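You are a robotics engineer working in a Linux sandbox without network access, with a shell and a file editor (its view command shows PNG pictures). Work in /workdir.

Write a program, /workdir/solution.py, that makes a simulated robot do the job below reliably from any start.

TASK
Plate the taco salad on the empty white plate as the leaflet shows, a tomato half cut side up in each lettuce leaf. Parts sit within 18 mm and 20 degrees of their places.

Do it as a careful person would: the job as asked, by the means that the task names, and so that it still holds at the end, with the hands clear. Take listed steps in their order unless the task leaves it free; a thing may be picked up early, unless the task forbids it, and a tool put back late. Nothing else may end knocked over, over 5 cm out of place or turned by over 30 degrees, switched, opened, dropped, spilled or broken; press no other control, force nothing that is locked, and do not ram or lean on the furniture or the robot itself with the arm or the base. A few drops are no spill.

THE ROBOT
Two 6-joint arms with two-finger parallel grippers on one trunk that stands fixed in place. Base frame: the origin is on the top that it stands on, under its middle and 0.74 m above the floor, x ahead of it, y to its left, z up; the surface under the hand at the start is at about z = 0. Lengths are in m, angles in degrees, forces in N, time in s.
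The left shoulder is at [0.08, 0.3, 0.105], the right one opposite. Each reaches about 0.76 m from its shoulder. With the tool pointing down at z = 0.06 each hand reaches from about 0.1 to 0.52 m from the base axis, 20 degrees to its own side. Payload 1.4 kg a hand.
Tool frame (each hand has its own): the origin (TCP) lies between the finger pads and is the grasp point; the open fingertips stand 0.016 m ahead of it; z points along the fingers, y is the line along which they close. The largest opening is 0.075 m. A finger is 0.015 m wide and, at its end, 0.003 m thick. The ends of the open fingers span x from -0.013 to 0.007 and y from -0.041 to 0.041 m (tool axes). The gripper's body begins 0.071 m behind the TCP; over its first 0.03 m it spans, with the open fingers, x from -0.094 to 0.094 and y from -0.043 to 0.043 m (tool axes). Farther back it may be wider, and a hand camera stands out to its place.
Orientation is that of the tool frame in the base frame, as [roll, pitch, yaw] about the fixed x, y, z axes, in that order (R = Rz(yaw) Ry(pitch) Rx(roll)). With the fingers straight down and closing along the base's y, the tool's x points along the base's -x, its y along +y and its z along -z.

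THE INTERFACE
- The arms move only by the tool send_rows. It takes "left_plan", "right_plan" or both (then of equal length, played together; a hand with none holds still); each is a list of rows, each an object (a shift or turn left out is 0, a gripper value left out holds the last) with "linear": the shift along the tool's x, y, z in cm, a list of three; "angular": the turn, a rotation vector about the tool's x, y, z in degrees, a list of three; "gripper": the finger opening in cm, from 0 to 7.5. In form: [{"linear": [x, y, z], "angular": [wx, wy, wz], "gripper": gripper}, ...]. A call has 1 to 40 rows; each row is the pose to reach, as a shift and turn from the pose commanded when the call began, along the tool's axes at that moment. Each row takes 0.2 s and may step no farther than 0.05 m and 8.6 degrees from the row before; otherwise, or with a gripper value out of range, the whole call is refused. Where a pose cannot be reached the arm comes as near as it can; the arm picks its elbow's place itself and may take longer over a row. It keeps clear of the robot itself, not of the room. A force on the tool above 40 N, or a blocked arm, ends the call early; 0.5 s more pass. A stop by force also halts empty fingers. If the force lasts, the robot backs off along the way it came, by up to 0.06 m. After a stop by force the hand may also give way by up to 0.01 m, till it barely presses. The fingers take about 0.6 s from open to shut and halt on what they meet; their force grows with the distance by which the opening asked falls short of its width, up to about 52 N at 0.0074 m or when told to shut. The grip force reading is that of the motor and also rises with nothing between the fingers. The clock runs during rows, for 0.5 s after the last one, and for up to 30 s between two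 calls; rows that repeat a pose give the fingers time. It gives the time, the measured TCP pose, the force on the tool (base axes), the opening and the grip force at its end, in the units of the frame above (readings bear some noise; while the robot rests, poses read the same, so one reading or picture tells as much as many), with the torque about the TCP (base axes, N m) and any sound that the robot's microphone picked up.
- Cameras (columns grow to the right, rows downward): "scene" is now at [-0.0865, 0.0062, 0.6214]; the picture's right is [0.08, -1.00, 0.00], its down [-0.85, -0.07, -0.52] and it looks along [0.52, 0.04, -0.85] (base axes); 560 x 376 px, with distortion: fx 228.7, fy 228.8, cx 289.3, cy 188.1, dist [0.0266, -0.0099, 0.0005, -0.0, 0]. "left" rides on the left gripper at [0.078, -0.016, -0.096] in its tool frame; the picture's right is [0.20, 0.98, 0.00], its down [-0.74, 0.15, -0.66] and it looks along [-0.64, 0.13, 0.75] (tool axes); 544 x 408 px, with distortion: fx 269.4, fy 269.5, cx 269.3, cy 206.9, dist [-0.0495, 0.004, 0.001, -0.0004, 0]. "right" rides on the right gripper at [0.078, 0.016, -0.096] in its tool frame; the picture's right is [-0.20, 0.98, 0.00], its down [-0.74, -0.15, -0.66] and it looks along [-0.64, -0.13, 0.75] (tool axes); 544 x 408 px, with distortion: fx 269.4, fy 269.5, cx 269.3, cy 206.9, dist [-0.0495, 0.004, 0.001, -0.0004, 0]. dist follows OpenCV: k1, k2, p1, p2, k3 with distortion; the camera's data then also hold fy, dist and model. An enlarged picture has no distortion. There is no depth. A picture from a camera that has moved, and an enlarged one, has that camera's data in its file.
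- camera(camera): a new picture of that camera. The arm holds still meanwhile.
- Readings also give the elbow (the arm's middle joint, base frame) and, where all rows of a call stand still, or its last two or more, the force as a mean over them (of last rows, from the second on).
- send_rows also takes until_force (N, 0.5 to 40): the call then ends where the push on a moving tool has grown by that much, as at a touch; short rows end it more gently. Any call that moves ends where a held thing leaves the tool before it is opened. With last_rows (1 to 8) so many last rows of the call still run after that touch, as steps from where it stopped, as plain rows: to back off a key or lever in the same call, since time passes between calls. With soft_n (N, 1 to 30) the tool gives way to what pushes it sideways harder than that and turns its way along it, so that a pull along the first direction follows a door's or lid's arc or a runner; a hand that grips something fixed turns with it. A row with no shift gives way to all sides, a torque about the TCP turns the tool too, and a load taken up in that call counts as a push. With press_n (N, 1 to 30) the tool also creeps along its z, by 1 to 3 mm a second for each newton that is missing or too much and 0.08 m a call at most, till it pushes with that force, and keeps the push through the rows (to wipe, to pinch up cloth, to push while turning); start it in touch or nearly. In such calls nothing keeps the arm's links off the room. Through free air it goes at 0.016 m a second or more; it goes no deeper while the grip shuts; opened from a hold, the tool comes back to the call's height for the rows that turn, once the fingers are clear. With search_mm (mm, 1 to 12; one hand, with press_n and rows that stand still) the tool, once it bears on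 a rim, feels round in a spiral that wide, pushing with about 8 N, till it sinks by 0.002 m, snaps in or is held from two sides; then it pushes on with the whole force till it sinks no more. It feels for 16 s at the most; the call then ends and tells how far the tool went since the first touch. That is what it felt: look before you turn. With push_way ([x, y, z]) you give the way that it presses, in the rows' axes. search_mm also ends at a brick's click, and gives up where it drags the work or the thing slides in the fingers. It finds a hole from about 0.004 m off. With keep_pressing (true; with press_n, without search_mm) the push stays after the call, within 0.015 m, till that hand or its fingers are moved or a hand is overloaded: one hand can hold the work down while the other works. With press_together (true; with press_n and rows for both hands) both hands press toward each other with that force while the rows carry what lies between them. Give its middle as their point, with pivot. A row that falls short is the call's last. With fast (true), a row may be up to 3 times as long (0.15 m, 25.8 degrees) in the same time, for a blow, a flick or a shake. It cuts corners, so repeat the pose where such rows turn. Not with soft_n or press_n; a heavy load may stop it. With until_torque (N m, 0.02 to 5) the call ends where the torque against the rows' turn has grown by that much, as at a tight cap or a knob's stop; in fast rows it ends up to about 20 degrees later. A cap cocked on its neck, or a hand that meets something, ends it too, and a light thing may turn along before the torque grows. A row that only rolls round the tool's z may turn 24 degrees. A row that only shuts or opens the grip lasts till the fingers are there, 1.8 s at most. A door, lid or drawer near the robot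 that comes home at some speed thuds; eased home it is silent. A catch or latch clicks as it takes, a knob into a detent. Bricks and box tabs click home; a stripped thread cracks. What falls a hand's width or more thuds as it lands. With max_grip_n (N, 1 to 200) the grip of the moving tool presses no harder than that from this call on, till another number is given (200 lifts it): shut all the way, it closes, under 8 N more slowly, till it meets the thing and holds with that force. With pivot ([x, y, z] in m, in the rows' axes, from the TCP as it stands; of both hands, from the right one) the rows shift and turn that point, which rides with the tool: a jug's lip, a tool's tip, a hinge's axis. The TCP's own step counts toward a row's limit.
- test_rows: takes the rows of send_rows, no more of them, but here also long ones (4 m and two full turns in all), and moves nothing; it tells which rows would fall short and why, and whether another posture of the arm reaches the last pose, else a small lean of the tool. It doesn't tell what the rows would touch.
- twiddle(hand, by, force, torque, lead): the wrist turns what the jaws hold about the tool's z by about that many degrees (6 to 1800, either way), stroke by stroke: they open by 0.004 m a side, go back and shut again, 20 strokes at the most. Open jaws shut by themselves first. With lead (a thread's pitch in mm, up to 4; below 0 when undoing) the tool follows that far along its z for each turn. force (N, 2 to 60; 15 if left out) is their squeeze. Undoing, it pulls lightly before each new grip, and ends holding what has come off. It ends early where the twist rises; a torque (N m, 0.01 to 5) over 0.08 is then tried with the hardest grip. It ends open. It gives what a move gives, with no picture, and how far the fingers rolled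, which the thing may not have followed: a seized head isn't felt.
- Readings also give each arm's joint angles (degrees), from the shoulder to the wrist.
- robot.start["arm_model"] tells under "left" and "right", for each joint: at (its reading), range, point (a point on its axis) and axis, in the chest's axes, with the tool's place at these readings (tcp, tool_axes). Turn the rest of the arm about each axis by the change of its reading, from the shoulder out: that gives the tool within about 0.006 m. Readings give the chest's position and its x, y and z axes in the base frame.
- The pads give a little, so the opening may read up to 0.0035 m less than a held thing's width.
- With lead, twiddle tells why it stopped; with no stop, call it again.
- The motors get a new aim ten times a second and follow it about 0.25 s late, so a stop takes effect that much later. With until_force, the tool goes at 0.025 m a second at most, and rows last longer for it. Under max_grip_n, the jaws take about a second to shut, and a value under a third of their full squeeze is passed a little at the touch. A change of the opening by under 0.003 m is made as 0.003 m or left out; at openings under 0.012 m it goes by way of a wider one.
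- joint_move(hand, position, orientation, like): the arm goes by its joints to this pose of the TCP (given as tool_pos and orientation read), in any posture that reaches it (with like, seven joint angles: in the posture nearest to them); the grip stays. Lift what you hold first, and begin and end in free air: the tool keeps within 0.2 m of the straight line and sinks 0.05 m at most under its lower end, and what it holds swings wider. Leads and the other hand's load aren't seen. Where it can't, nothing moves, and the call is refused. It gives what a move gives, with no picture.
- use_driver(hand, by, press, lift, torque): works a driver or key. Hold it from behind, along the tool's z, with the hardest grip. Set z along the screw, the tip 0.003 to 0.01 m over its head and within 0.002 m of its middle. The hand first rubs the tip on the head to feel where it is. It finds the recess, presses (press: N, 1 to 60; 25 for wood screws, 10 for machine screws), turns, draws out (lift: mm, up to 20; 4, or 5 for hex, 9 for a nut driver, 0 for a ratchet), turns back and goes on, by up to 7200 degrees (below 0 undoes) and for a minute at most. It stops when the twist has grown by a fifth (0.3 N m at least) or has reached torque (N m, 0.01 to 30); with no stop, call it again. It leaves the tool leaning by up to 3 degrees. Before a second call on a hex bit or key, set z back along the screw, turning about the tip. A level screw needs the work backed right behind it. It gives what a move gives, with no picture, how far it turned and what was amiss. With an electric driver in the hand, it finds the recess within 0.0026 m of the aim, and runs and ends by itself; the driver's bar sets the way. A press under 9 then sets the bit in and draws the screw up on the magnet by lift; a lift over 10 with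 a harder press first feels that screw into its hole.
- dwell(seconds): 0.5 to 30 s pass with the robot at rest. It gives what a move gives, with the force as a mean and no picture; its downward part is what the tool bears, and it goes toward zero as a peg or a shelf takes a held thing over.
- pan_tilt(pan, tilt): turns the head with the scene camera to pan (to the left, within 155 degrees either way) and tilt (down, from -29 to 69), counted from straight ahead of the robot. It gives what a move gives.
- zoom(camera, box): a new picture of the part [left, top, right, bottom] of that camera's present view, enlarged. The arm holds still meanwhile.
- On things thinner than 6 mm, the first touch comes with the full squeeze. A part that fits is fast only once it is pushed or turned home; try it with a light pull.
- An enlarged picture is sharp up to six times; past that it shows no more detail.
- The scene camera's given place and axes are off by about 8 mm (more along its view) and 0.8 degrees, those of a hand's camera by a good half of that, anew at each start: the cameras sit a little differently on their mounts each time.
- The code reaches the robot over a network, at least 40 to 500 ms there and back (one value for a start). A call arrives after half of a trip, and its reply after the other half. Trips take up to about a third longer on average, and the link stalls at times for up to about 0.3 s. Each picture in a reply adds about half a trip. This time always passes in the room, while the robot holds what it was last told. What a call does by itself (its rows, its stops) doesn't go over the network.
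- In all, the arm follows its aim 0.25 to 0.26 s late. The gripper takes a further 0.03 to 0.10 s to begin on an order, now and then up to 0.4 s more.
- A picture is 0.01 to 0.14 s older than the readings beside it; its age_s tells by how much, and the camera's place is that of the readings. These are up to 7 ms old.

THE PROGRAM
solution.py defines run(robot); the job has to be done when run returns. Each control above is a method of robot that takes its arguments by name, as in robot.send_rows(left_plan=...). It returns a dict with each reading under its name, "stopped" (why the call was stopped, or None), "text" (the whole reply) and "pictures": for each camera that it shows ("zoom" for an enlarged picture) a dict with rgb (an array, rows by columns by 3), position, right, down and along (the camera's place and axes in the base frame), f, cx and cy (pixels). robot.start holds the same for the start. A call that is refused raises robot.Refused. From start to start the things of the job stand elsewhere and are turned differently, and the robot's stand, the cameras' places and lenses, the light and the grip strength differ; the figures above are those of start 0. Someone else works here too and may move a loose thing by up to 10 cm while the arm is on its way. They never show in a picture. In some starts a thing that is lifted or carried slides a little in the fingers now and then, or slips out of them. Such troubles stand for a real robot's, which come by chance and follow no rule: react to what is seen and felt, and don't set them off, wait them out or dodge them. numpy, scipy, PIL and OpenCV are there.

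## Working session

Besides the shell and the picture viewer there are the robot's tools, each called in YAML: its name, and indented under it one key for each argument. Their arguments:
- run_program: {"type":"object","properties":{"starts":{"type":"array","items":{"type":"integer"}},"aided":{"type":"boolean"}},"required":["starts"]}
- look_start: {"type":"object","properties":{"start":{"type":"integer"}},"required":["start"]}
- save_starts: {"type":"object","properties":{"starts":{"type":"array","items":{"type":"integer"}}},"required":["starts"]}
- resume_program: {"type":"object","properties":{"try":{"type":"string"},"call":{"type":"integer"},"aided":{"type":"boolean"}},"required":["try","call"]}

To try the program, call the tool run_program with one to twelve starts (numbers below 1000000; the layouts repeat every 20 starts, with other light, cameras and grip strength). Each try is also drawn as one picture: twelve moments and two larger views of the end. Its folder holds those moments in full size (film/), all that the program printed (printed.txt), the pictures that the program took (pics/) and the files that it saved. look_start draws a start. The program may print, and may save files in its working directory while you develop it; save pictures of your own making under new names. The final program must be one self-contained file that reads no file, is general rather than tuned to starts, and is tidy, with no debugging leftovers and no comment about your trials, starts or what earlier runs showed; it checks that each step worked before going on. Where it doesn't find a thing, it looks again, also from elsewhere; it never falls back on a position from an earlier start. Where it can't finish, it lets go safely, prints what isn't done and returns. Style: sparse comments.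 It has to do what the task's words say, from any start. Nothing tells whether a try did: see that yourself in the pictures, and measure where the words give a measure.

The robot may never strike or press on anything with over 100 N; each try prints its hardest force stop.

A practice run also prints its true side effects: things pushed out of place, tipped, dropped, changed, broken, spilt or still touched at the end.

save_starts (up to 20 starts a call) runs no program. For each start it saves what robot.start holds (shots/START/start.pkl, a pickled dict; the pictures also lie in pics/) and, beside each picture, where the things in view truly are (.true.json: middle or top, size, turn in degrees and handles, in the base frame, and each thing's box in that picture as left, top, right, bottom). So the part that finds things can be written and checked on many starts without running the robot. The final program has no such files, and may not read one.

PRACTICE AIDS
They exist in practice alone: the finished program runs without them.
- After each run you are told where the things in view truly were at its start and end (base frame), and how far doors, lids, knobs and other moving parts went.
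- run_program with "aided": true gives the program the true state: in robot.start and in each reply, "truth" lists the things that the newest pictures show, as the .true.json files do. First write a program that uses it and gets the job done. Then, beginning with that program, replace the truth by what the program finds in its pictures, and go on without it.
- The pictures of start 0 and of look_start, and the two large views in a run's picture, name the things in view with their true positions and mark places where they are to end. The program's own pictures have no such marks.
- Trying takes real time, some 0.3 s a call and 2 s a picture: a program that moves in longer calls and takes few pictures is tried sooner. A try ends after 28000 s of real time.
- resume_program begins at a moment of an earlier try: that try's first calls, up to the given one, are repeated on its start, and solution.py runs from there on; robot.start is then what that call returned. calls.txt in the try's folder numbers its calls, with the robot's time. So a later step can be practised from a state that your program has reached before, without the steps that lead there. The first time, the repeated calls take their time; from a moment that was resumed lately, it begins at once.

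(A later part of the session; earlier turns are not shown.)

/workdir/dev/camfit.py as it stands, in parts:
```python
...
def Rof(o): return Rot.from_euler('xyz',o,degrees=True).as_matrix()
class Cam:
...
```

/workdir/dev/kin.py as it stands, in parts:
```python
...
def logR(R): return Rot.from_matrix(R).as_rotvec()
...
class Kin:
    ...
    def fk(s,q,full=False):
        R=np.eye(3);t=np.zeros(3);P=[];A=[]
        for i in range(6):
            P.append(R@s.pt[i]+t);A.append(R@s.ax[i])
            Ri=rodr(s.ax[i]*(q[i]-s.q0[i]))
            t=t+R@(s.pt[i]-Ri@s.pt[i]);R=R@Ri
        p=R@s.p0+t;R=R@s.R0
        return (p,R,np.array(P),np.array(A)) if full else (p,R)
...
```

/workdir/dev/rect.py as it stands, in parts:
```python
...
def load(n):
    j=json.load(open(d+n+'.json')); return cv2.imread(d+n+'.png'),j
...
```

```bash
cd /workdir/dev; python3 - <<'E'
from camfit import *
np.set_printoptions(linewidth=200,suppress=True,precision=2)
for run in ['005_start3','005_start0']:
    st,rec=pickle.load(open(f'../runs/{run}/rec.pkl','rb'))
    for side in ['left','right']:
        K=Kin(st,side);A=[];B=[];Q=[]
        for s,m,r in rec:
            if s!=side: continue
            cam=Cam(r['pictures'][s]); p=np.array(m[side+'_tool_pos']);R=Rof(m[side+'_orientation'])
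            A.append(np.r_[R.T@(cam.C-p)*1e3,np.degrees(logR(R.T@cam.R))])
            p,R=K.fk(np.radians(m[s+'_joint angles'])[J]); B.append(np.r_[R.T@(cam.C-p)*1e3,np.degrees(logR(R.T@cam.R))])
        print(np.mean(A,0),np.std(A,0),np.mean(B,0),np.std(B,0))
        cam=Cam(st['pictures'][side]); R=K.R0; print('  model',R.T@(cam.C-K.p0)*1e3, (R.T@cam.R).round(4).tolist())
# canonical geometry
for s in [0,7,14]:
    st=pickle.load(open(f'../shots/{s}/start.pkl','rb'))
    for side in ['left','right']:
        K=Kin(st,side); q=np.radians([0,0,90,90,90,0]); p,R,P,A=K.fk(q,True)
        print(side,(P*1e3).round(1).tolist(),p*1e3,A.round(2).tolist(),np.degrees(logR(R@np.diag([-1,1,-1.]))))
E
```

```text
[ 77.38 -16.08 -97.23 -34.37 -27.95  74.67] [0.61 0.99 0.17 0.05 0.03 0.05] [ 77.2  -16.03 -97.34 -34.38 -27.97  74.68] [0.72 1.1  0.17 0.04 0.05 0.06]
  model [ 77.09 -15.93 -97.5 ] [[0.2031, -0.7382, -0.6433], [0.9792, 0.1529, 0.1336], [-0.0003, -0.657, 0.7539]]
[ 78.96  16.37 -95.42 -29.52 -36.24  96.8 ] [0.21 0.23 0.12 0.05 0.05 0.04] [ 78.8   16.29 -95.44 -29.52 -36.24  96.81] [0.31 0.25 0.18 0.05 0.06 0.04]
  model [ 78.69  16.35 -95.51] [[-0.2027, -0.7385, -0.6431], [0.9792, -0.1531, -0.1329], [-0.0003, -0.6567, 0.7542]]
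[ 79.08 -16.35 -97.62 -34.34 -28.01  74.61] [0.45 0.94 0.36 0.08 0.06 0.06] [ 79.07 -16.29 -97.79 -34.36 -28.01  74.63] [0.43 0.98 0.35 0.1  0.07 0.06]
  model [ 79.54 -15.59 -97.34] [[0.204, -0.7381, -0.6431], [0.979, 0.1552, 0.1324], [0.0021, -0.6566, 0.7543]]
[ 78.24  16.39 -95.99 -29.47 -36.24  96.73] [0.38 0.29 0.33 0.11 0.09 0.09] [ 78.15  16.35 -96.04 -29.47 -36.25  96.73] [0.46 0.34 0.3  0.11 0.08 0.11]
  model [ 78.54  16.51 -95.97] [[-0.2018, -0.7384, -0.6435], [0.9794, -0.151, -0.1339], [0.0017, -0.6573, 0.7536]]
left [[60.0, 299.9, 64.0], [80.0, 299.8, 104.9], [80.0, 299.9, 369.0], [325.0, 299.9, 429.0], [364.5, 299.9, 354.9], [325.0, 299.9, 319.6]] [280.9  299.88 188.65] [[0.0, 0.0, -1.0], [-0.0, 1.0, 0.0], [-0.0, 1.0, 0.0], [-0.0, 1.0, 0.0], [1.0, 0.0, -0.0], [0.0, -0.0, 1.0]] [0.   0.01 0.01]
right [[60.0, -300.1, 64.0], [80.0, -300.1, 104.9], [80.0, -300.0, 369.0], [325.0, -300.1, 429.0], [364.5, -300.1, 355.0], [325.0, -300.2, 319.7]] [ 280.97 -300.1   188.66] [[0.0, 0.0, 1.0], [0.0, 1.0, 0.0], [0.0, 1.0, -0.0], [0.0, 1.0, -0.0], [-1.0, 0.0, 0.0], [-0.0, 0.0, -1.0]] [-0.  0. -0.]
left [[60.0, 300.0, 64.2], [80.0, 300.0, 105.1], [79.9, 300.0, 369.1], [325.0, 300.0, 429.1], [364.4, 300.0, 355.1], [324.9, 300.0, 319.9]] [280.93 299.99 188.85] [[0.0, 0.0, -1.0], [0.0, 1.0, 0.0], [0.0, 1.0, -0.0], [0.0, 1.0, -0.0], [1.0, -0.0, -0.0], [0.0, 0.0, 1.0]] [-0.  0. -0.]
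right [[60.0, -300.0, 64.2], [80.0, -300.0, 105.1], [80.0, -300.0, 369.2], [325.0, -300.0, 429.2], [364.5, -300.0, 355.2], [325.0, -300.0, 319.9]] [ 280.95 -299.97  188.86] [[0.0, 0.0, 1.0], [0.0, 1.0, 0.0], [0.0, 1.0, -0.0], [0.0, 1.0, 0.0], [-1.0, 0.0, -0.0], [0.0, -0.0, -1.0]] [-0.   -0.01 -0.  ]
left [[59.9, 300.2, 64.0], [79.9, 300.2, 104.9], [79.9, 300.1, 369.0], [324.9, 300.2, 428.9], [364.4, 300.2, 355.0], [324.9, 300.2, 319.6]] [280.84 300.18 188.65] [[0.0, 0.0, -1.0], [0.0, 1.0, 0.0], [0.0, 1.0, -0.0], [0.0, 1.0, -0.0], [1.0, -0.0, 0.0], [0.0, -0.0, 1.0]] [ 0.  0. -0.]
right [[59.9, -299.8, 64.0], [79.9, -299.7, 104.9], [79.9, -299.8, 368.9], [324.9, -299.7, 429.0], [364.4, -299.8, 354.9], [324.9, -299.8, 319.6]] [ 280.93 -299.83  188.61] [[0.0, 0.0, 1.0], [-0.0, 1.0, 0.0], [-0.0, 1.0, 0.0], [-0.0, 1.0, 0.0], [-1.0, -0.0, -0.0], [0.0, 0.0, -1.0]] [ 0.   -0.    0.01]
```

```bash
mkdir -p /workdir/src; cd /workdir/src; cat > a_base.py <<'E'
"""Plates the taco salad as the leaflet shows."""
import cv2
import numpy as np
from scipy.ndimage import map_coordinates
from scipy.optimize import least_squares
from scipy.spatial.transform import Rotation

DEG = np.pi / 180
UP = np.array([0.0, 0.0, 1.0])
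DOWN = np.diag([-1.0, 1.0, -1.0])


# ---------------------------------------------------------------- geometry

def rot(vector):
    return Rotation.from_rotvec(vector).as_matrix()


def rotvec(matrix):
    return Rotation.from_matrix(matrix).as_rotvec()


def rot_z(angle):
    return rot(np.multiply.outer(angle, UP))


def pose(R=None, p=(0.0, 0.0, 0.0)):
    R, p = np.eye(3) if R is None else R, np.asarray(p, float)
    T = np.zeros(np.broadcast_shapes(R.shape[:-2], p.shape[:-1]) + (4, 4))
    T[..., :3, :3], T[..., :3, 3], T[..., 3, 3] = R, p, 1.0
    return T


def inv(T):
    return np.linalg.inv(T)


def apply(T, points):
    return points @ T[:3, :3].T + T[:3, 3]


def shifted(T, by):
    return pose(p=by) @ T


def nudged(T, x):
    """T shifted by x[:3] and turned about its own origin by x[3:6], both in base axes."""
    return pose(rot(x[3:6]) @ T[:3, :3], T[:3, 3] + x[:3])


def wrap(angle, period=2 * np.pi):
    return (angle + period / 2) % period - period / 2


def heading(angle):
    return np.stack([np.cos(angle), np.sin(angle), np.zeros_like(angle)], -1)


def swing(axis):
    """The shortest turn that takes the vertical to this axis."""
    across = np.cross(UP, axis)
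    size = np.linalg.norm(across, axis=-1, keepdims=True)
    return across / np.maximum(size, 1e-9) * np.arctan2(size, axis[..., 2:])


def tilt_of(T):
    return np.arccos(np.clip(T[..., 2, 2], -1, 1))


def yaw_of(T):
    R = rot(-swing(T[:3, 2])) @ T[:3, :3]
    return np.arctan2(R[1, 0], R[0, 0])


def gap(a, b):
    """The distance between two poses, seen from above."""
    return np.linalg.norm(a[:2, 3] - b[:2, 3])


def ring(a, z, b=None, count=48):
    t = np.linspace(0, 2 * np.pi, count, endpoint=False)
    return np.stack([a * np.cos(t), (a if b is None else b) * np.sin(t), np.full(count, z)], 1)


class View:
    """A picture with its camera's lens and pose."""

    def __init__(self, picture):
        self.rgb = picture['rgb']
        self.size = np.array(self.rgb.shape[1::-1])
        self.focal = np.array([picture['f'], picture.get('fy', picture['f'])])
        self.centre = np.array([picture['cx'], picture['cy']])
        self.dist = np.array(picture.get('dist', np.zeros(5)), float)
        axes = np.array([picture['right'], picture['down'], picture['along']]).T
        self.given = self.T = pose(rot(rotvec(axes)), picture['position'])
        self.blocked = np.zeros(self.rgb.shape[:2], bool)

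    def flat(self, points, T=None):
        """Base-frame points on the camera's image plane at unit depth."""
        T = self.T if T is None else T
        local = (points - T[:3, 3]) @ T[:3, :3]
        return local[..., :2] / np.maximum(local[..., 2:], 0.01)

    def project(self, points, T=None):
        xy = self.flat(points, T)
        x, y = xy[..., 0], xy[..., 1]
        r2 = np.minimum(x * x + y * y, 2.5)
        k1, k2, p1, p2, k3 = self.dist
        radial = 1 + r2 * (k1 + r2 * (k2 + r2 * k3))
        bent = np.stack([x * radial + 2 * p1 * x * y + p2 * (r2 + 2 * x * x),
                         y * radial + 2 * p2 * x * y + p1 * (r2 + 2 * y * y)], -1)
        return bent * self.focal + self.centre

    def unbend(self, pixels):
        xy = (np.asarray(pixels, float).reshape(-1, 1, 2) - self.centre) / self.focal
        return cv2.undistortPoints(xy, np.eye(3), self.dist)[:, 0]

    def rays(self, pixels):
        xy = self.unbend(pixels)
        return np.c_[xy, np.ones(len(xy))] @ self.T[:3, :3].T

    def on_level(self, pixels, z):
        rays = self.rays(pixels)
        return self.T[:3, 3] + rays * (z - self.T[2, 3]) / np.minimum(rays[:, 2:], -0.02)

    def cover(self, points):
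        """The pixels that the convex hull of these points covers."""
        mask = np.zeros(self.rgb.shape[:2], np.uint8)
        pixels = np.clip(self.project(points), -8000, 8000).round().astype(np.int32)
        return cv2.fillConvexPoly(mask, cv2.convexHull(pixels), 1).astype(bool)


# -------------------------------------------------------------- kinematics

class Chain:
    """Forward and closed-form inverse kinematics of one arm."""

    USED = [0, 1, 3, 4, 5, 6]
    SQUARE = np.array([0, 0, 90, 90, 90, 0]) * DEG

    def __init__(self, start, side):
        model = start['arm_model'][side]
        chest = pose(np.array(start['chest axes']).T, start['chest position'])
        self.at = np.radians(model['at'])[self.USED]
        self.limits = np.radians(model['range'])[self.USED]
        self.points = apply(chest, np.array(model['point'])[self.USED])
        axes = np.array(model['axis'])[self.USED] @ chest[:3, :3].T
        self.axes = axes / np.linalg.norm(axes, axis=1, keepdims=True)
        self.tool = chest @ pose(rot(rotvec(np.array(model['tool_axes']).T)), model['tcp'])

        links = self.links(self.SQUARE)
        points = np.array([apply(T, p) for T, p in zip(links, self.points)])
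        axes = np.array([T[:3, :3] @ a for T, a in zip(links, self.axes)])
        self.signs = np.sign(axes.sum(1))
        self.base = points[0] * [1, 1, 0]
        wrist = np.array([points[5, 0], points[5, 1], points[4, 2]])
        self.wrist = apply(inv(links[-1] @ self.tool), wrist)
        plane = [complex(p[0] - self.base[0], p[2]) for p in (*points[1:4], wrist)]
        self.shoulder, (self.upper, self.fore, self.last) = plane[0], np.diff(plane)

    def links(self, q):
        T, result = np.eye(4), []
        for R, p in zip(rot(self.axes * (q - self.at)[:, None]), self.points):
            T = T @ pose(R, p - R @ p)
            result.append(T)
        return result

    def forward(self, q):
        return self.links(q)[-1] @ self.tool

    def azimuth(self, T):
        w = T[..., :3, :3] @ self.wrist + T[..., :3, 3] - self.base
        return np.arctan2(w[..., 1], w[..., 0])

    def inverse(self, T):
        w = T[..., :3, :3] @ self.wrist + T[..., :3, 3] - self.base
        azimuth = np.arctan2(w[..., 1], w[..., 0])
        R = rot_z(-azimuth) @ T[..., :3, :3] @ DOWN
        pitch = np.arctan2(R[..., 0, 2], R[..., 2, 2])
        sway = -np.arcsin(np.clip(R[..., 1, 2], -1, 1))
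        roll = np.arctan2(R[..., 1, 0], R[..., 1, 1])
        span = np.hypot(w[..., 0], w[..., 1]) + 1j * w[..., 2] - self.last * np.exp(-1j * pitch) - self.shoulder
        a, b = abs(self.upper), abs(self.fore)
        bend = np.arccos(np.clip((abs(span) ** 2 - a * a - b * b) / (2 * a * b), -1, 1))
        lift = np.angle(self.upper * (a + b * np.exp(-1j * bend)) / span)
        elbow = bend - np.angle(self.upper / self.fore)
        turns = np.stack([azimuth, lift, elbow, pitch - lift - elbow, sway, roll], -1)
        return self.SQUARE + self.signs * turns

    def margin(self, q):
        return np.minimum(q - self.limits[:, 0], self.limits[:, 1] - q).min(-1)
E
cat > b_arm.py <<'E'


# -------------------------------------------------------------------- arms

class Trouble(Exception):
    pass


class Arm:
    """One arm. Poses given to it and read from it are true ones, by its calibration."""

    def __init__(self, robot, side):
        self.robot, self.side = robot, side
        self.chain = Chain(robot.start, side)
        self.offsets = np.zeros(6)
        self.take(robot.start)
        self.aim = self.read
        self.mount = inv(self.read) @ View(robot.start['pictures'][side]).given
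        self.parked = False

    def take(self, reply):
        R = Rotation.from_euler('xyz', reply[self.side + '_orientation'], degrees=True).as_matrix()
        self.read = pose(R, reply[self.side + '_tool_pos'])
        self.width = reply[self.side + '_gripper_width']
        self.reply = reply

    def true_pose(self, read, offsets):
        q = self.chain.inverse(read)
        return self.chain.forward(q + offsets) @ inv(self.chain.forward(q)) @ read

    @property
    def tool(self):
        return self.true_pose(self.read, self.offsets)

    def margin(self, T):
        return self.chain.margin(self.chain.inverse(T) - self.offsets)

    def leaned(self, T, margin=4 * DEG):
        """The poses T, leaned outward just as far as the wrist needs to reach them."""
        result = T.reshape(-1, 4, 4).copy()
        for _ in range(45):
            q = self.chain.inverse(result) - self.offsets
            short = (q[:, 3] > self.chain.limits[3, 1] - margin) | (q[:, 2] < self.chain.limits[2, 0] + 3 * margin)
            if not short.any():
                break
            axis = heading(self.chain.azimuth(result[short]) - np.pi / 2)
            result[short, :3, :3] = rot(axis * DEG) @ result[short, :3, :3]
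        return result.reshape(T.shape)

    def between(self, A, B):
        """Close-set poses from A to B, along a line that keeps off the arm's foot."""
        t = np.linspace(0, 1, 60)
        ends = []
        for T in (A, B):
            x, y, z = T[:3, 3] - self.chain.base
            local = pose(rot_z(-np.arctan2(y, x)) @ T[:3, :3] @ DOWN)
            ends.append(np.r_[np.arctan2(y, x), np.hypot(x, y), z, yaw_of(local), swing(local[:3, 2])])
        (a0, r0, z0), (a1, r1, z1) = ends[0][:3], ends[1][:3]
        mix = ends[0] + np.outer(t, ends[1] - ends[0])
        sweep = np.clip(abs(a1 - a0), 1e-4, 3.0)
        radius = r0 * r1 * np.sin(sweep) / (r0 * np.sin(t * sweep) + r1 * np.sin((1 - t) * sweep))
        radius = np.maximum(radius, min(r0, r1, 0.26))
        R = rot_z(mix[:, 0]) @ rot(mix[:, 4:]) @ rot_z(mix[:, 3]) @ DOWN
        return pose(R, self.chain.base + heading(mix[:, 0]) * radius[:, None] + np.outer(mix[:, 2], UP))

    def send(self, poses, grip=None, **options):
        """Plays these poses, given as the motors read them. Tells whether all were played."""
        for first in range(0, len(poses), 40):
            steps = inv(self.aim) @ np.array(poses[first:first + 40])
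            rows = [{'linear': (T[:3, 3] * 100).tolist(), 'angular': np.degrees(rotvec(T[:3, :3])).tolist()}
                    for T in steps]
            if grip is not None:
                for row in rows:
                    row['gripper'] = float(np.clip(grip * 100, 0, 7.5))
            reply = self.robot.send_rows(**{self.side + '_plan': rows}, **options)
            self.take(reply)
            if reply['stopped']:
                self.aim = self.read
                return False
            self.aim = self.aim @ steps[-1]
        return True

    def move(self, *goals, speed=0.2, grip=None, **options):
        """Goes through these poses with a soft start and stop. Tells whether it got there."""
        here = self.true_pose(self.aim, self.offsets)
        path = np.concatenate([self.between(A, B) for A, B in zip((here, *goals), goals)])
        path = self.leaned(path, 2 * DEG)
        q = self.chain.inverse(path) - self.offsets
        steps = inv(path[:-1]) @ path[1:]
        rows = np.maximum(np.linalg.norm(steps[:, :3, 3], axis=1) / (0.2 * speed),
                          np.linalg.norm(rotvec(steps[:, :3, :3]), axis=1) / (7.5 * DEG))
        along = np.r_[0, np.cumsum(rows + 1e-9)]
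        count = int(along[-1]) + 3
        pace = np.minimum(1, 0.4 * np.minimum(np.arange(count) + 1, count - np.arange(count)))
        marks = np.cumsum(pace) / pace.sum() * along[-1]
        q = np.stack([np.interp(marks, along, joint) for joint in q.T], 1)
        self.parked = False
        return self.send([self.chain.forward(row) for row in q], grip, **options)

    def grip(self, opening, force=None):
        self.send([self.aim], opening, **({'max_grip_n': force} if force else {}))

    def park(self):
        out = np.sign(self.chain.base[1]) * np.pi / 2
        spot = self.chain.base + 0.28 * heading(out) + 0.16 * UP
        if not self.parked:
            here = self.tool
            self.parked = self.move(shifted(here, UP * max(0, 0.12 - here[2, 3])), pose(rot_z(out) @ DOWN, spot))
E
cat > /tmp/t.py <<'E'
import pickle
exec(open('/workdir/src/a_base.py').read()); exec(open('/workdir/src/b_arm.py').read())
st=pickle.load(open('/workdir/shots/3/start.pkl','rb'))
rng=np.random.default_rng(0)
for side in ['left','right']:
    c=Chain(st,side)
    qs=np.radians(rng.uniform([-100,-40,10,-30,50,-110],[100,70,150,88,130,110],(200,6)))
    T=np.array([c.forward(q) for q in qs]); q2=c.inverse(T)
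    print(np.percentile(np.degrees(np.abs(q2-qs).max(1)),[50,80,90]),c.wrist,c.signs)
E
python3 /tmp/t.py
```

```text
[0.01159859 0.02015439 0.16126372] [-4.39933758e-02  2.75953965e-05 -1.66234444e-01] [-1.  1.  1.  1.  1.  1.]
[0.00859685 0.01783585 6.40885501] [-4.40348438e-02  1.11930852e-05 -1.66287077e-01] [ 1.  1.  1.  1. -1. -1.]
```

```bash
cd /workdir; cat > dev/data_main.py <<'E'

import pickle
def run(robot):
    rec=[]; st=robot.start; T=st['truth']
    rng=np.random.default_rng(int(abs(st['pictures']['scene']['f'])*10))
    arms={s:Arm(robot,s) for s in ('left','right')}
    for a in arms.values(): a.park()
    get=lambda n:[t for t in T if t['name']==n]
    pc=np.array(get('serving plate')[0]['centre'])
    def box(v,pts,m=0):
        uv=v.project(pts); lo=np.clip(uv.min(0)-m,0,v.size-8); hi=np.clip(uv.max(0)+m,lo+8,v.size)
        return [int(x) for x in (*lo,*hi)]
    def ball(c,r): return c+r*np.vstack([np.eye(3),-np.eye(3)])
    robot.pan_tilt(pan=float(np.degrees(np.arctan2(pc[1],pc[0]+.09))),tilt=54)
    r=robot.camera(camera='scene'); sv=View(r['pictures']['scene']); rec.append(dict(cam='scene',what='all',pic=r['pictures']['scene'],truth=r['truth']))
    for t in T:
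        n=t['name']
        if n in('prep board','checked tea towel'): continue
        rr={'plating leaflet':0.22,'serving plate':0.16,'filled tortilla bowl':0.09}.get(n,0.07)
        r=robot.zoom(camera='scene',box=box(sv,ball(np.array(t['centre']),rr))); rec.append(dict(cam='scene',what=n,t=t,pic=r['pictures']['zoom']))
    def go(a,G,what):
        ok=a.move(G)
        e=a.read[:3,3]-a.aim[:3,3]
        print(a.side,what,ok,'aim',(a.aim[:3,3]*1e3).round(),'err',(e*1e3).round(1),np.degrees(rotvec(a.read[:3,:3]@a.aim[:3,:3].T)).round(1),a.reply['stopped'],a.reply[a.side+'_contact_force'])
    for side,a in arms.items():
        s=1 if side=='left' else -1
        d=pc-a.chain.base; az=np.arctan2(d[1],d[0])
        for dy,back,z in [(0,0.08,0.11),(1.2,0.07,0.10),(-1.2,0.07,0.10),(0.3,0.12,0.06)]:
            G=pose(rot_z(az+dy)@DOWN,pc*[1,1,0]-back*heading(az+dy)+z*UP)
            if z<0.08: G=pose(rot_z(az+dy)@DOWN,pc*[1,1,0]-0.06*heading(az)+z*UP)
            go(a,G,'plate')
            r=robot.camera(camera=side); rec.append(dict(cam=side,what='calib',pic=r['pictures'][side],read=a.read,aim=a.aim,width=a.width))
        a.move(shifted(a.tool,UP*0.05))
        for t in T:
            n=t['name']; c=np.array(t['centre'])
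            if n not in (('filled tortilla bowl','salsa pot','sour cream pot') if s>0 else ('lettuce leaf','vine tomato half','lime wedge')): continue
            if np.hypot(*c[:2])<0.16: continue
            d=c-a.chain.base; az=np.arctan2(d[1],d[0]); yaw=az+rng.uniform(-1.3,1.3)
            z=0.10 if n.startswith('filled') else 0.07
            G=pose(rot_z(yaw)@DOWN,c*[1,1,0]+heading(yaw)*0.02+z*UP)
            if np.hypot(*d[:2])>0.52: G=pose(rot_z(az+1.3)@DOWN,c*[1,1,0]-heading(az)*0.04+z*UP)
            a.move(shifted(a.tool,UP*max(0,0.1-a.tool[2,3])),shifted(G,UP*(0.1-z)))
            go(a,G,n)
            r=robot.camera(camera=side); v=View(r['pictures'][side]); tt=min([x for x in r['truth']+[t] if x['name']==n],key=lambda x:np.linalg.norm(np.array(x['centre'])-c)+(0.2 if x is t else 0))
            rec.append(dict(cam=side,what=n,t=tt,pic=r['pictures'][side],read=a.read,aim=a.aim,width=a.width,truth=r['truth']))
            r=robot.zoom(camera=side,box=box(v,ball(c,max(t['size'])/2+0.025)))
            rec.append(dict(cam=side,what=n,t=tt,zoom=True,pic=r['pictures']['zoom'],read=a.read,aim=a.aim,width=a.width))
        if s<0 and abs(pc[1]+0.005)<0.001:
            for roll in (0,np.pi/2):
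                zax=heading(np.array(1.2)); yax=np.array([0.78,0,0.62]); yax-=zax*(yax@zax); yax/=np.linalg.norm(yax)
                R=np.stack([np.cross(yax,zax),yax,zax],1)
                if R[2,0]>0: R=R@rot_z(np.pi)
                R=R@rot_z(-roll)
                a.move(pose(rot_z(0.9)@DOWN,[0.28,-0.1,0.2]))
                try: m=robot.joint_move(hand='right',position=[0.27,0.05,0.18],orientation=Rotation.from_matrix(R).as_euler('xyz',degrees=True).tolist())
                except robot.Refused as e: print(e); continue
                a.take(m); a.aim=a.read
                r=robot.zoom(camera='scene',box=box(sv,ball(a.read[:3,3]-zax*0.06,0.11))); rec.append(dict(cam='scene',what='gripper',pic=r['pictures']['zoom'],read=a.read))
                r=robot.camera(camera='right')
                m=robot.joint_move(hand='right',position=[0.28,-0.1,0.2],orientation=Rotation.from_matrix(rot([0.3,-0.3,0])@rot_z(0.7)@DOWN).as_euler('xyz',degrees=True).tolist()); a.take(m); a.aim=a.read
        a.park()
    pickle.dump((dict(st),rec),open('rec.pkl','wb'))
E
cat src/a_base.py src/b_arm.py dev/data_main.py > solution.py
```

```text
(no output)
```

run_program:
  starts: [0]
  aided: true

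```text
start 0: the program ran to its end; ended at 149 s after 88 calls; force stops 0; side effects: none; picture: runs/006_start0/film.png
truly, at the start (base frame, m): serving plate middle [0.356, -0.005, 0.012], turned -93.0 degrees; filled tortilla bowl middle [0.444, 0.346, 0.034], turned -146.0 degrees; salsa pot middle [0.308, 0.285, 0.022], turned 76.0 degrees; sour cream pot middle [0.167, 0.245, 0.015], turned -65.0 degrees; lettuce leaf middle [0.235, -0.225, 0.018], turned 86.0 degrees; vine tomato half middle [0.488, -0.391, 0.011], turned 99.0 degrees; lettuce leaf middle [0.3, -0.225, 0.018], turned -93.0 degrees; vine tomato half middle [0.413, -0.346, 0.015], turned 135.0 degrees; lettuce leaf middle [0.433, -0.24, 0.018], turned -96.0 degrees; vine tomato half middle [0.273, -0.417, 0.011], turned 110.0 degrees; lime wedge middle [0.311, -0.355, 0.019], turned -90.0 degrees; lime wedge middle [0.256, -0.355, 0.019], turned -84.0 degrees; prep board middle [0.352, 0.29, 0.004], turned -96.0 degrees; prep board middle [0.35, -0.295, 0.004], turned -90.0 degrees; checked tea towel middle [0.367, 0.535, 0.024], its own corners [[0.404, 0.484, 0.001], [0.246, 0.552, 0.001], [0.293, 0.468, 0.001], [0.553, 0.599, 0.001]], 17% lying open; plating leaflet middle [0.625, 0.0, 0.133], turned -90.0 degrees
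truly, at the end (base frame, m): serving plate middle [0.356, -0.005, 0.012], turned -93.0 degrees; filled tortilla bowl middle [0.444, 0.346, 0.034], turned -146.0 degrees; salsa pot middle [0.308, 0.285, 0.022], turned 76.0 degrees; sour cream pot middle [0.167, 0.245, 0.015], turned -65.0 degrees; lettuce leaf middle [0.235, -0.225, 0.018], turned 86.0 degrees; vine tomato half middle [0.488, -0.391, 0.011], turned 99.0 degrees; lettuce leaf middle [0.3, -0.225, 0.018], turned -93.0 degrees; vine tomato half middle [0.413, -0.346, 0.015], turned 135.0 degrees; lettuce leaf middle [0.433, -0.24, 0.018], turned -96.0 degrees; vine tomato half middle [0.273, -0.417, 0.011], turned 110.0 degrees; lime wedge middle [0.311, -0.355, 0.019], turned -90.0 degrees; lime wedge middle [0.256, -0.355, 0.019], turned -84.0 degrees; checked tea towel middle [0.367, 0.535, 0.024], its own corners [[0.404, 0.484, 0.001], [0.246, 0.552, 0.001], [0.293, 0.468, 0.001], [0.553, 0.599, 0.001]], 17% lying open; prep board middle [0.352, 0.29, 0.004], turned -96.0 degrees; prep board middle [0.35, -0.295, 0.004], turned -90.0 degrees
left plate True aim [300.  52. 110.] err [ 0.4  2.  -0.6] [-0.4 -0.1  0.2] None [-2.4, 2.8, -1.5]
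left plate True aim [292. -32. 100.] err [0.9 1.  0.3] [-0.1 -0.1 -0. ] None [0.6, -0.6, 0.6]
left plate True aim [385.  59. 100.] err [-1.2 -0.2 -3.1] [ 0.2  0.1 -0.2] None [0.3, -1.2, 0.2]
left plate True aim [314.  38.  60.] err [-0.6  0.1 -1.7] [ 0.1  0.4 -0.3] None [0.2, -0.5, 0.4]
left filled tortilla bowl True aim [452. 328. 100.] err [-1.1 -1.4  1.2] [ 0.2 -0.1  0.2] None [-1.2, 0.2, -0.4]
left salsa pot True aim [328. 285.  70.] err [ 2.  -1.   3.2] [ 0.1 -0.1 -0.3] None [0.0, 0.6, 0.7]
left sour cream pot True aim [182. 258.  70.] err [-0.1 -0.2  1.8] [-0.  -0.  -0.2] None [0.3, 0.5, -0.3]
right plate True aim [299. -62. 110.] err [-0.7  0.   0.5] [ 0.  -0.  -0.1] None [-2.4, -2.2, -1.6]
right plate True aim [384. -69. 100.] err [-1.1  1.4  0.3] [ 0.2 -0.1 -0.2] None [-1.3, -0.6, -0.6]
right plate True aim [292.  23. 100.] err [ 1.  -0.7 -1.2] [-0.1  0.2 -0.1] None [1.8, 3.5, 1.4]
right plate True aim [314. -47.  60.] err [-0.1  0.2 -0.4] [-0.2  0.3 -0. ] None [0.7, 0.7, 0.6]
right lettuce leaf True aim [ 254. -233.   70.] err [-0.5  0.4  1.9] [-0.1 -0.2  0.1] None [0.6, -0.1, 0.6]
right vine tomato half True aim [ 502. -377.   70.] err [0.1 0.5 1. ] [-0.1 -0.3  0. ] None [-5.2, 0.3, -1.4]
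right lettuce leaf True aim [ 316. -237.   70.] err [ 0.4 -0.9  1.1] [ 0.2 -0.4 -0. ] None [1.1, 0.3, 0.7]
right vine tomato half True aim [ 432. -352.   70.] err [0.5 0.2 2.6] [-0.2 -0.2 -0.2] None [-0.7, -0.2, 0.6]
right lettuce leaf True aim [ 451. -231.   70.] err [-0.7  0.1 -1.5] [-0.   0.3 -0. ] None [2.4, -0.7, 0.9]
right vine tomato half True aim [ 293. -413.   70.] err [0.7 0.3 2.2] [-0.4 -0.3  0.2] None [1.2, -0.8, -0.5]
right lime wedge True aim [ 322. -338.   70.] err [ 0.2 -1.1  1.3] [-0.  -0.4 -0.3] None [1.4, 0.2, 0.4]
right lime wedge True aim [ 268. -339.   70.] err [0.6 0.  0.9] [-0.  -0.2  0.2] None [0.5, 0.4, 1.1]
it found no way there; nothing moved
```

```bash
cd /workdir; sed -i "s/^        print(a.side,what,ok/        if not ok or np.abs(e).max()>0.005: print(a.side,what,ok/" dev/data_main.py; cat src/a_base.py src/b_arm.py dev/data_main.py > solution.py
cat > dev/lib.py <<'E'
import pickle,glob,sys,os
for _f in sorted(glob.glob('/workdir/src/[a-y]_*.py')): exec(compile(open(_f).read(),_f,'exec'))
np.set_printoptions(linewidth=200,suppress=True,precision=1)
def load(run): return pickle.load(open(glob.glob(f'/workdir/runs/{run}*/rec.pkl')[0],'rb'))
def sheet(ims,cols,size,name='/tmp/a.png'):
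    ims=[cv2.resize(np.ascontiguousarray(i[...,::-1]),size,interpolation=cv2.INTER_AREA) for i in ims]
    while len(ims)%cols: ims.append(ims[0]*0)
    cv2.imwrite(name,np.vstack([np.hstack(ims[i:i+cols]) for i in range(0,len(ims),cols)]))
class FakeRobot:
    def __init__(s,st): s.start=st
E
cd dev; python3 - <<'E'
from lib import *
st,rec=load('006')
ims=[r['pic']['rgb'] for r in rec if r['what']=='gripper']+[r['pic']['rgb'] for r in rec if r.get('zoom')][:3]
sheet(ims,2,(560,400))
E
```

```text
(no output)
```

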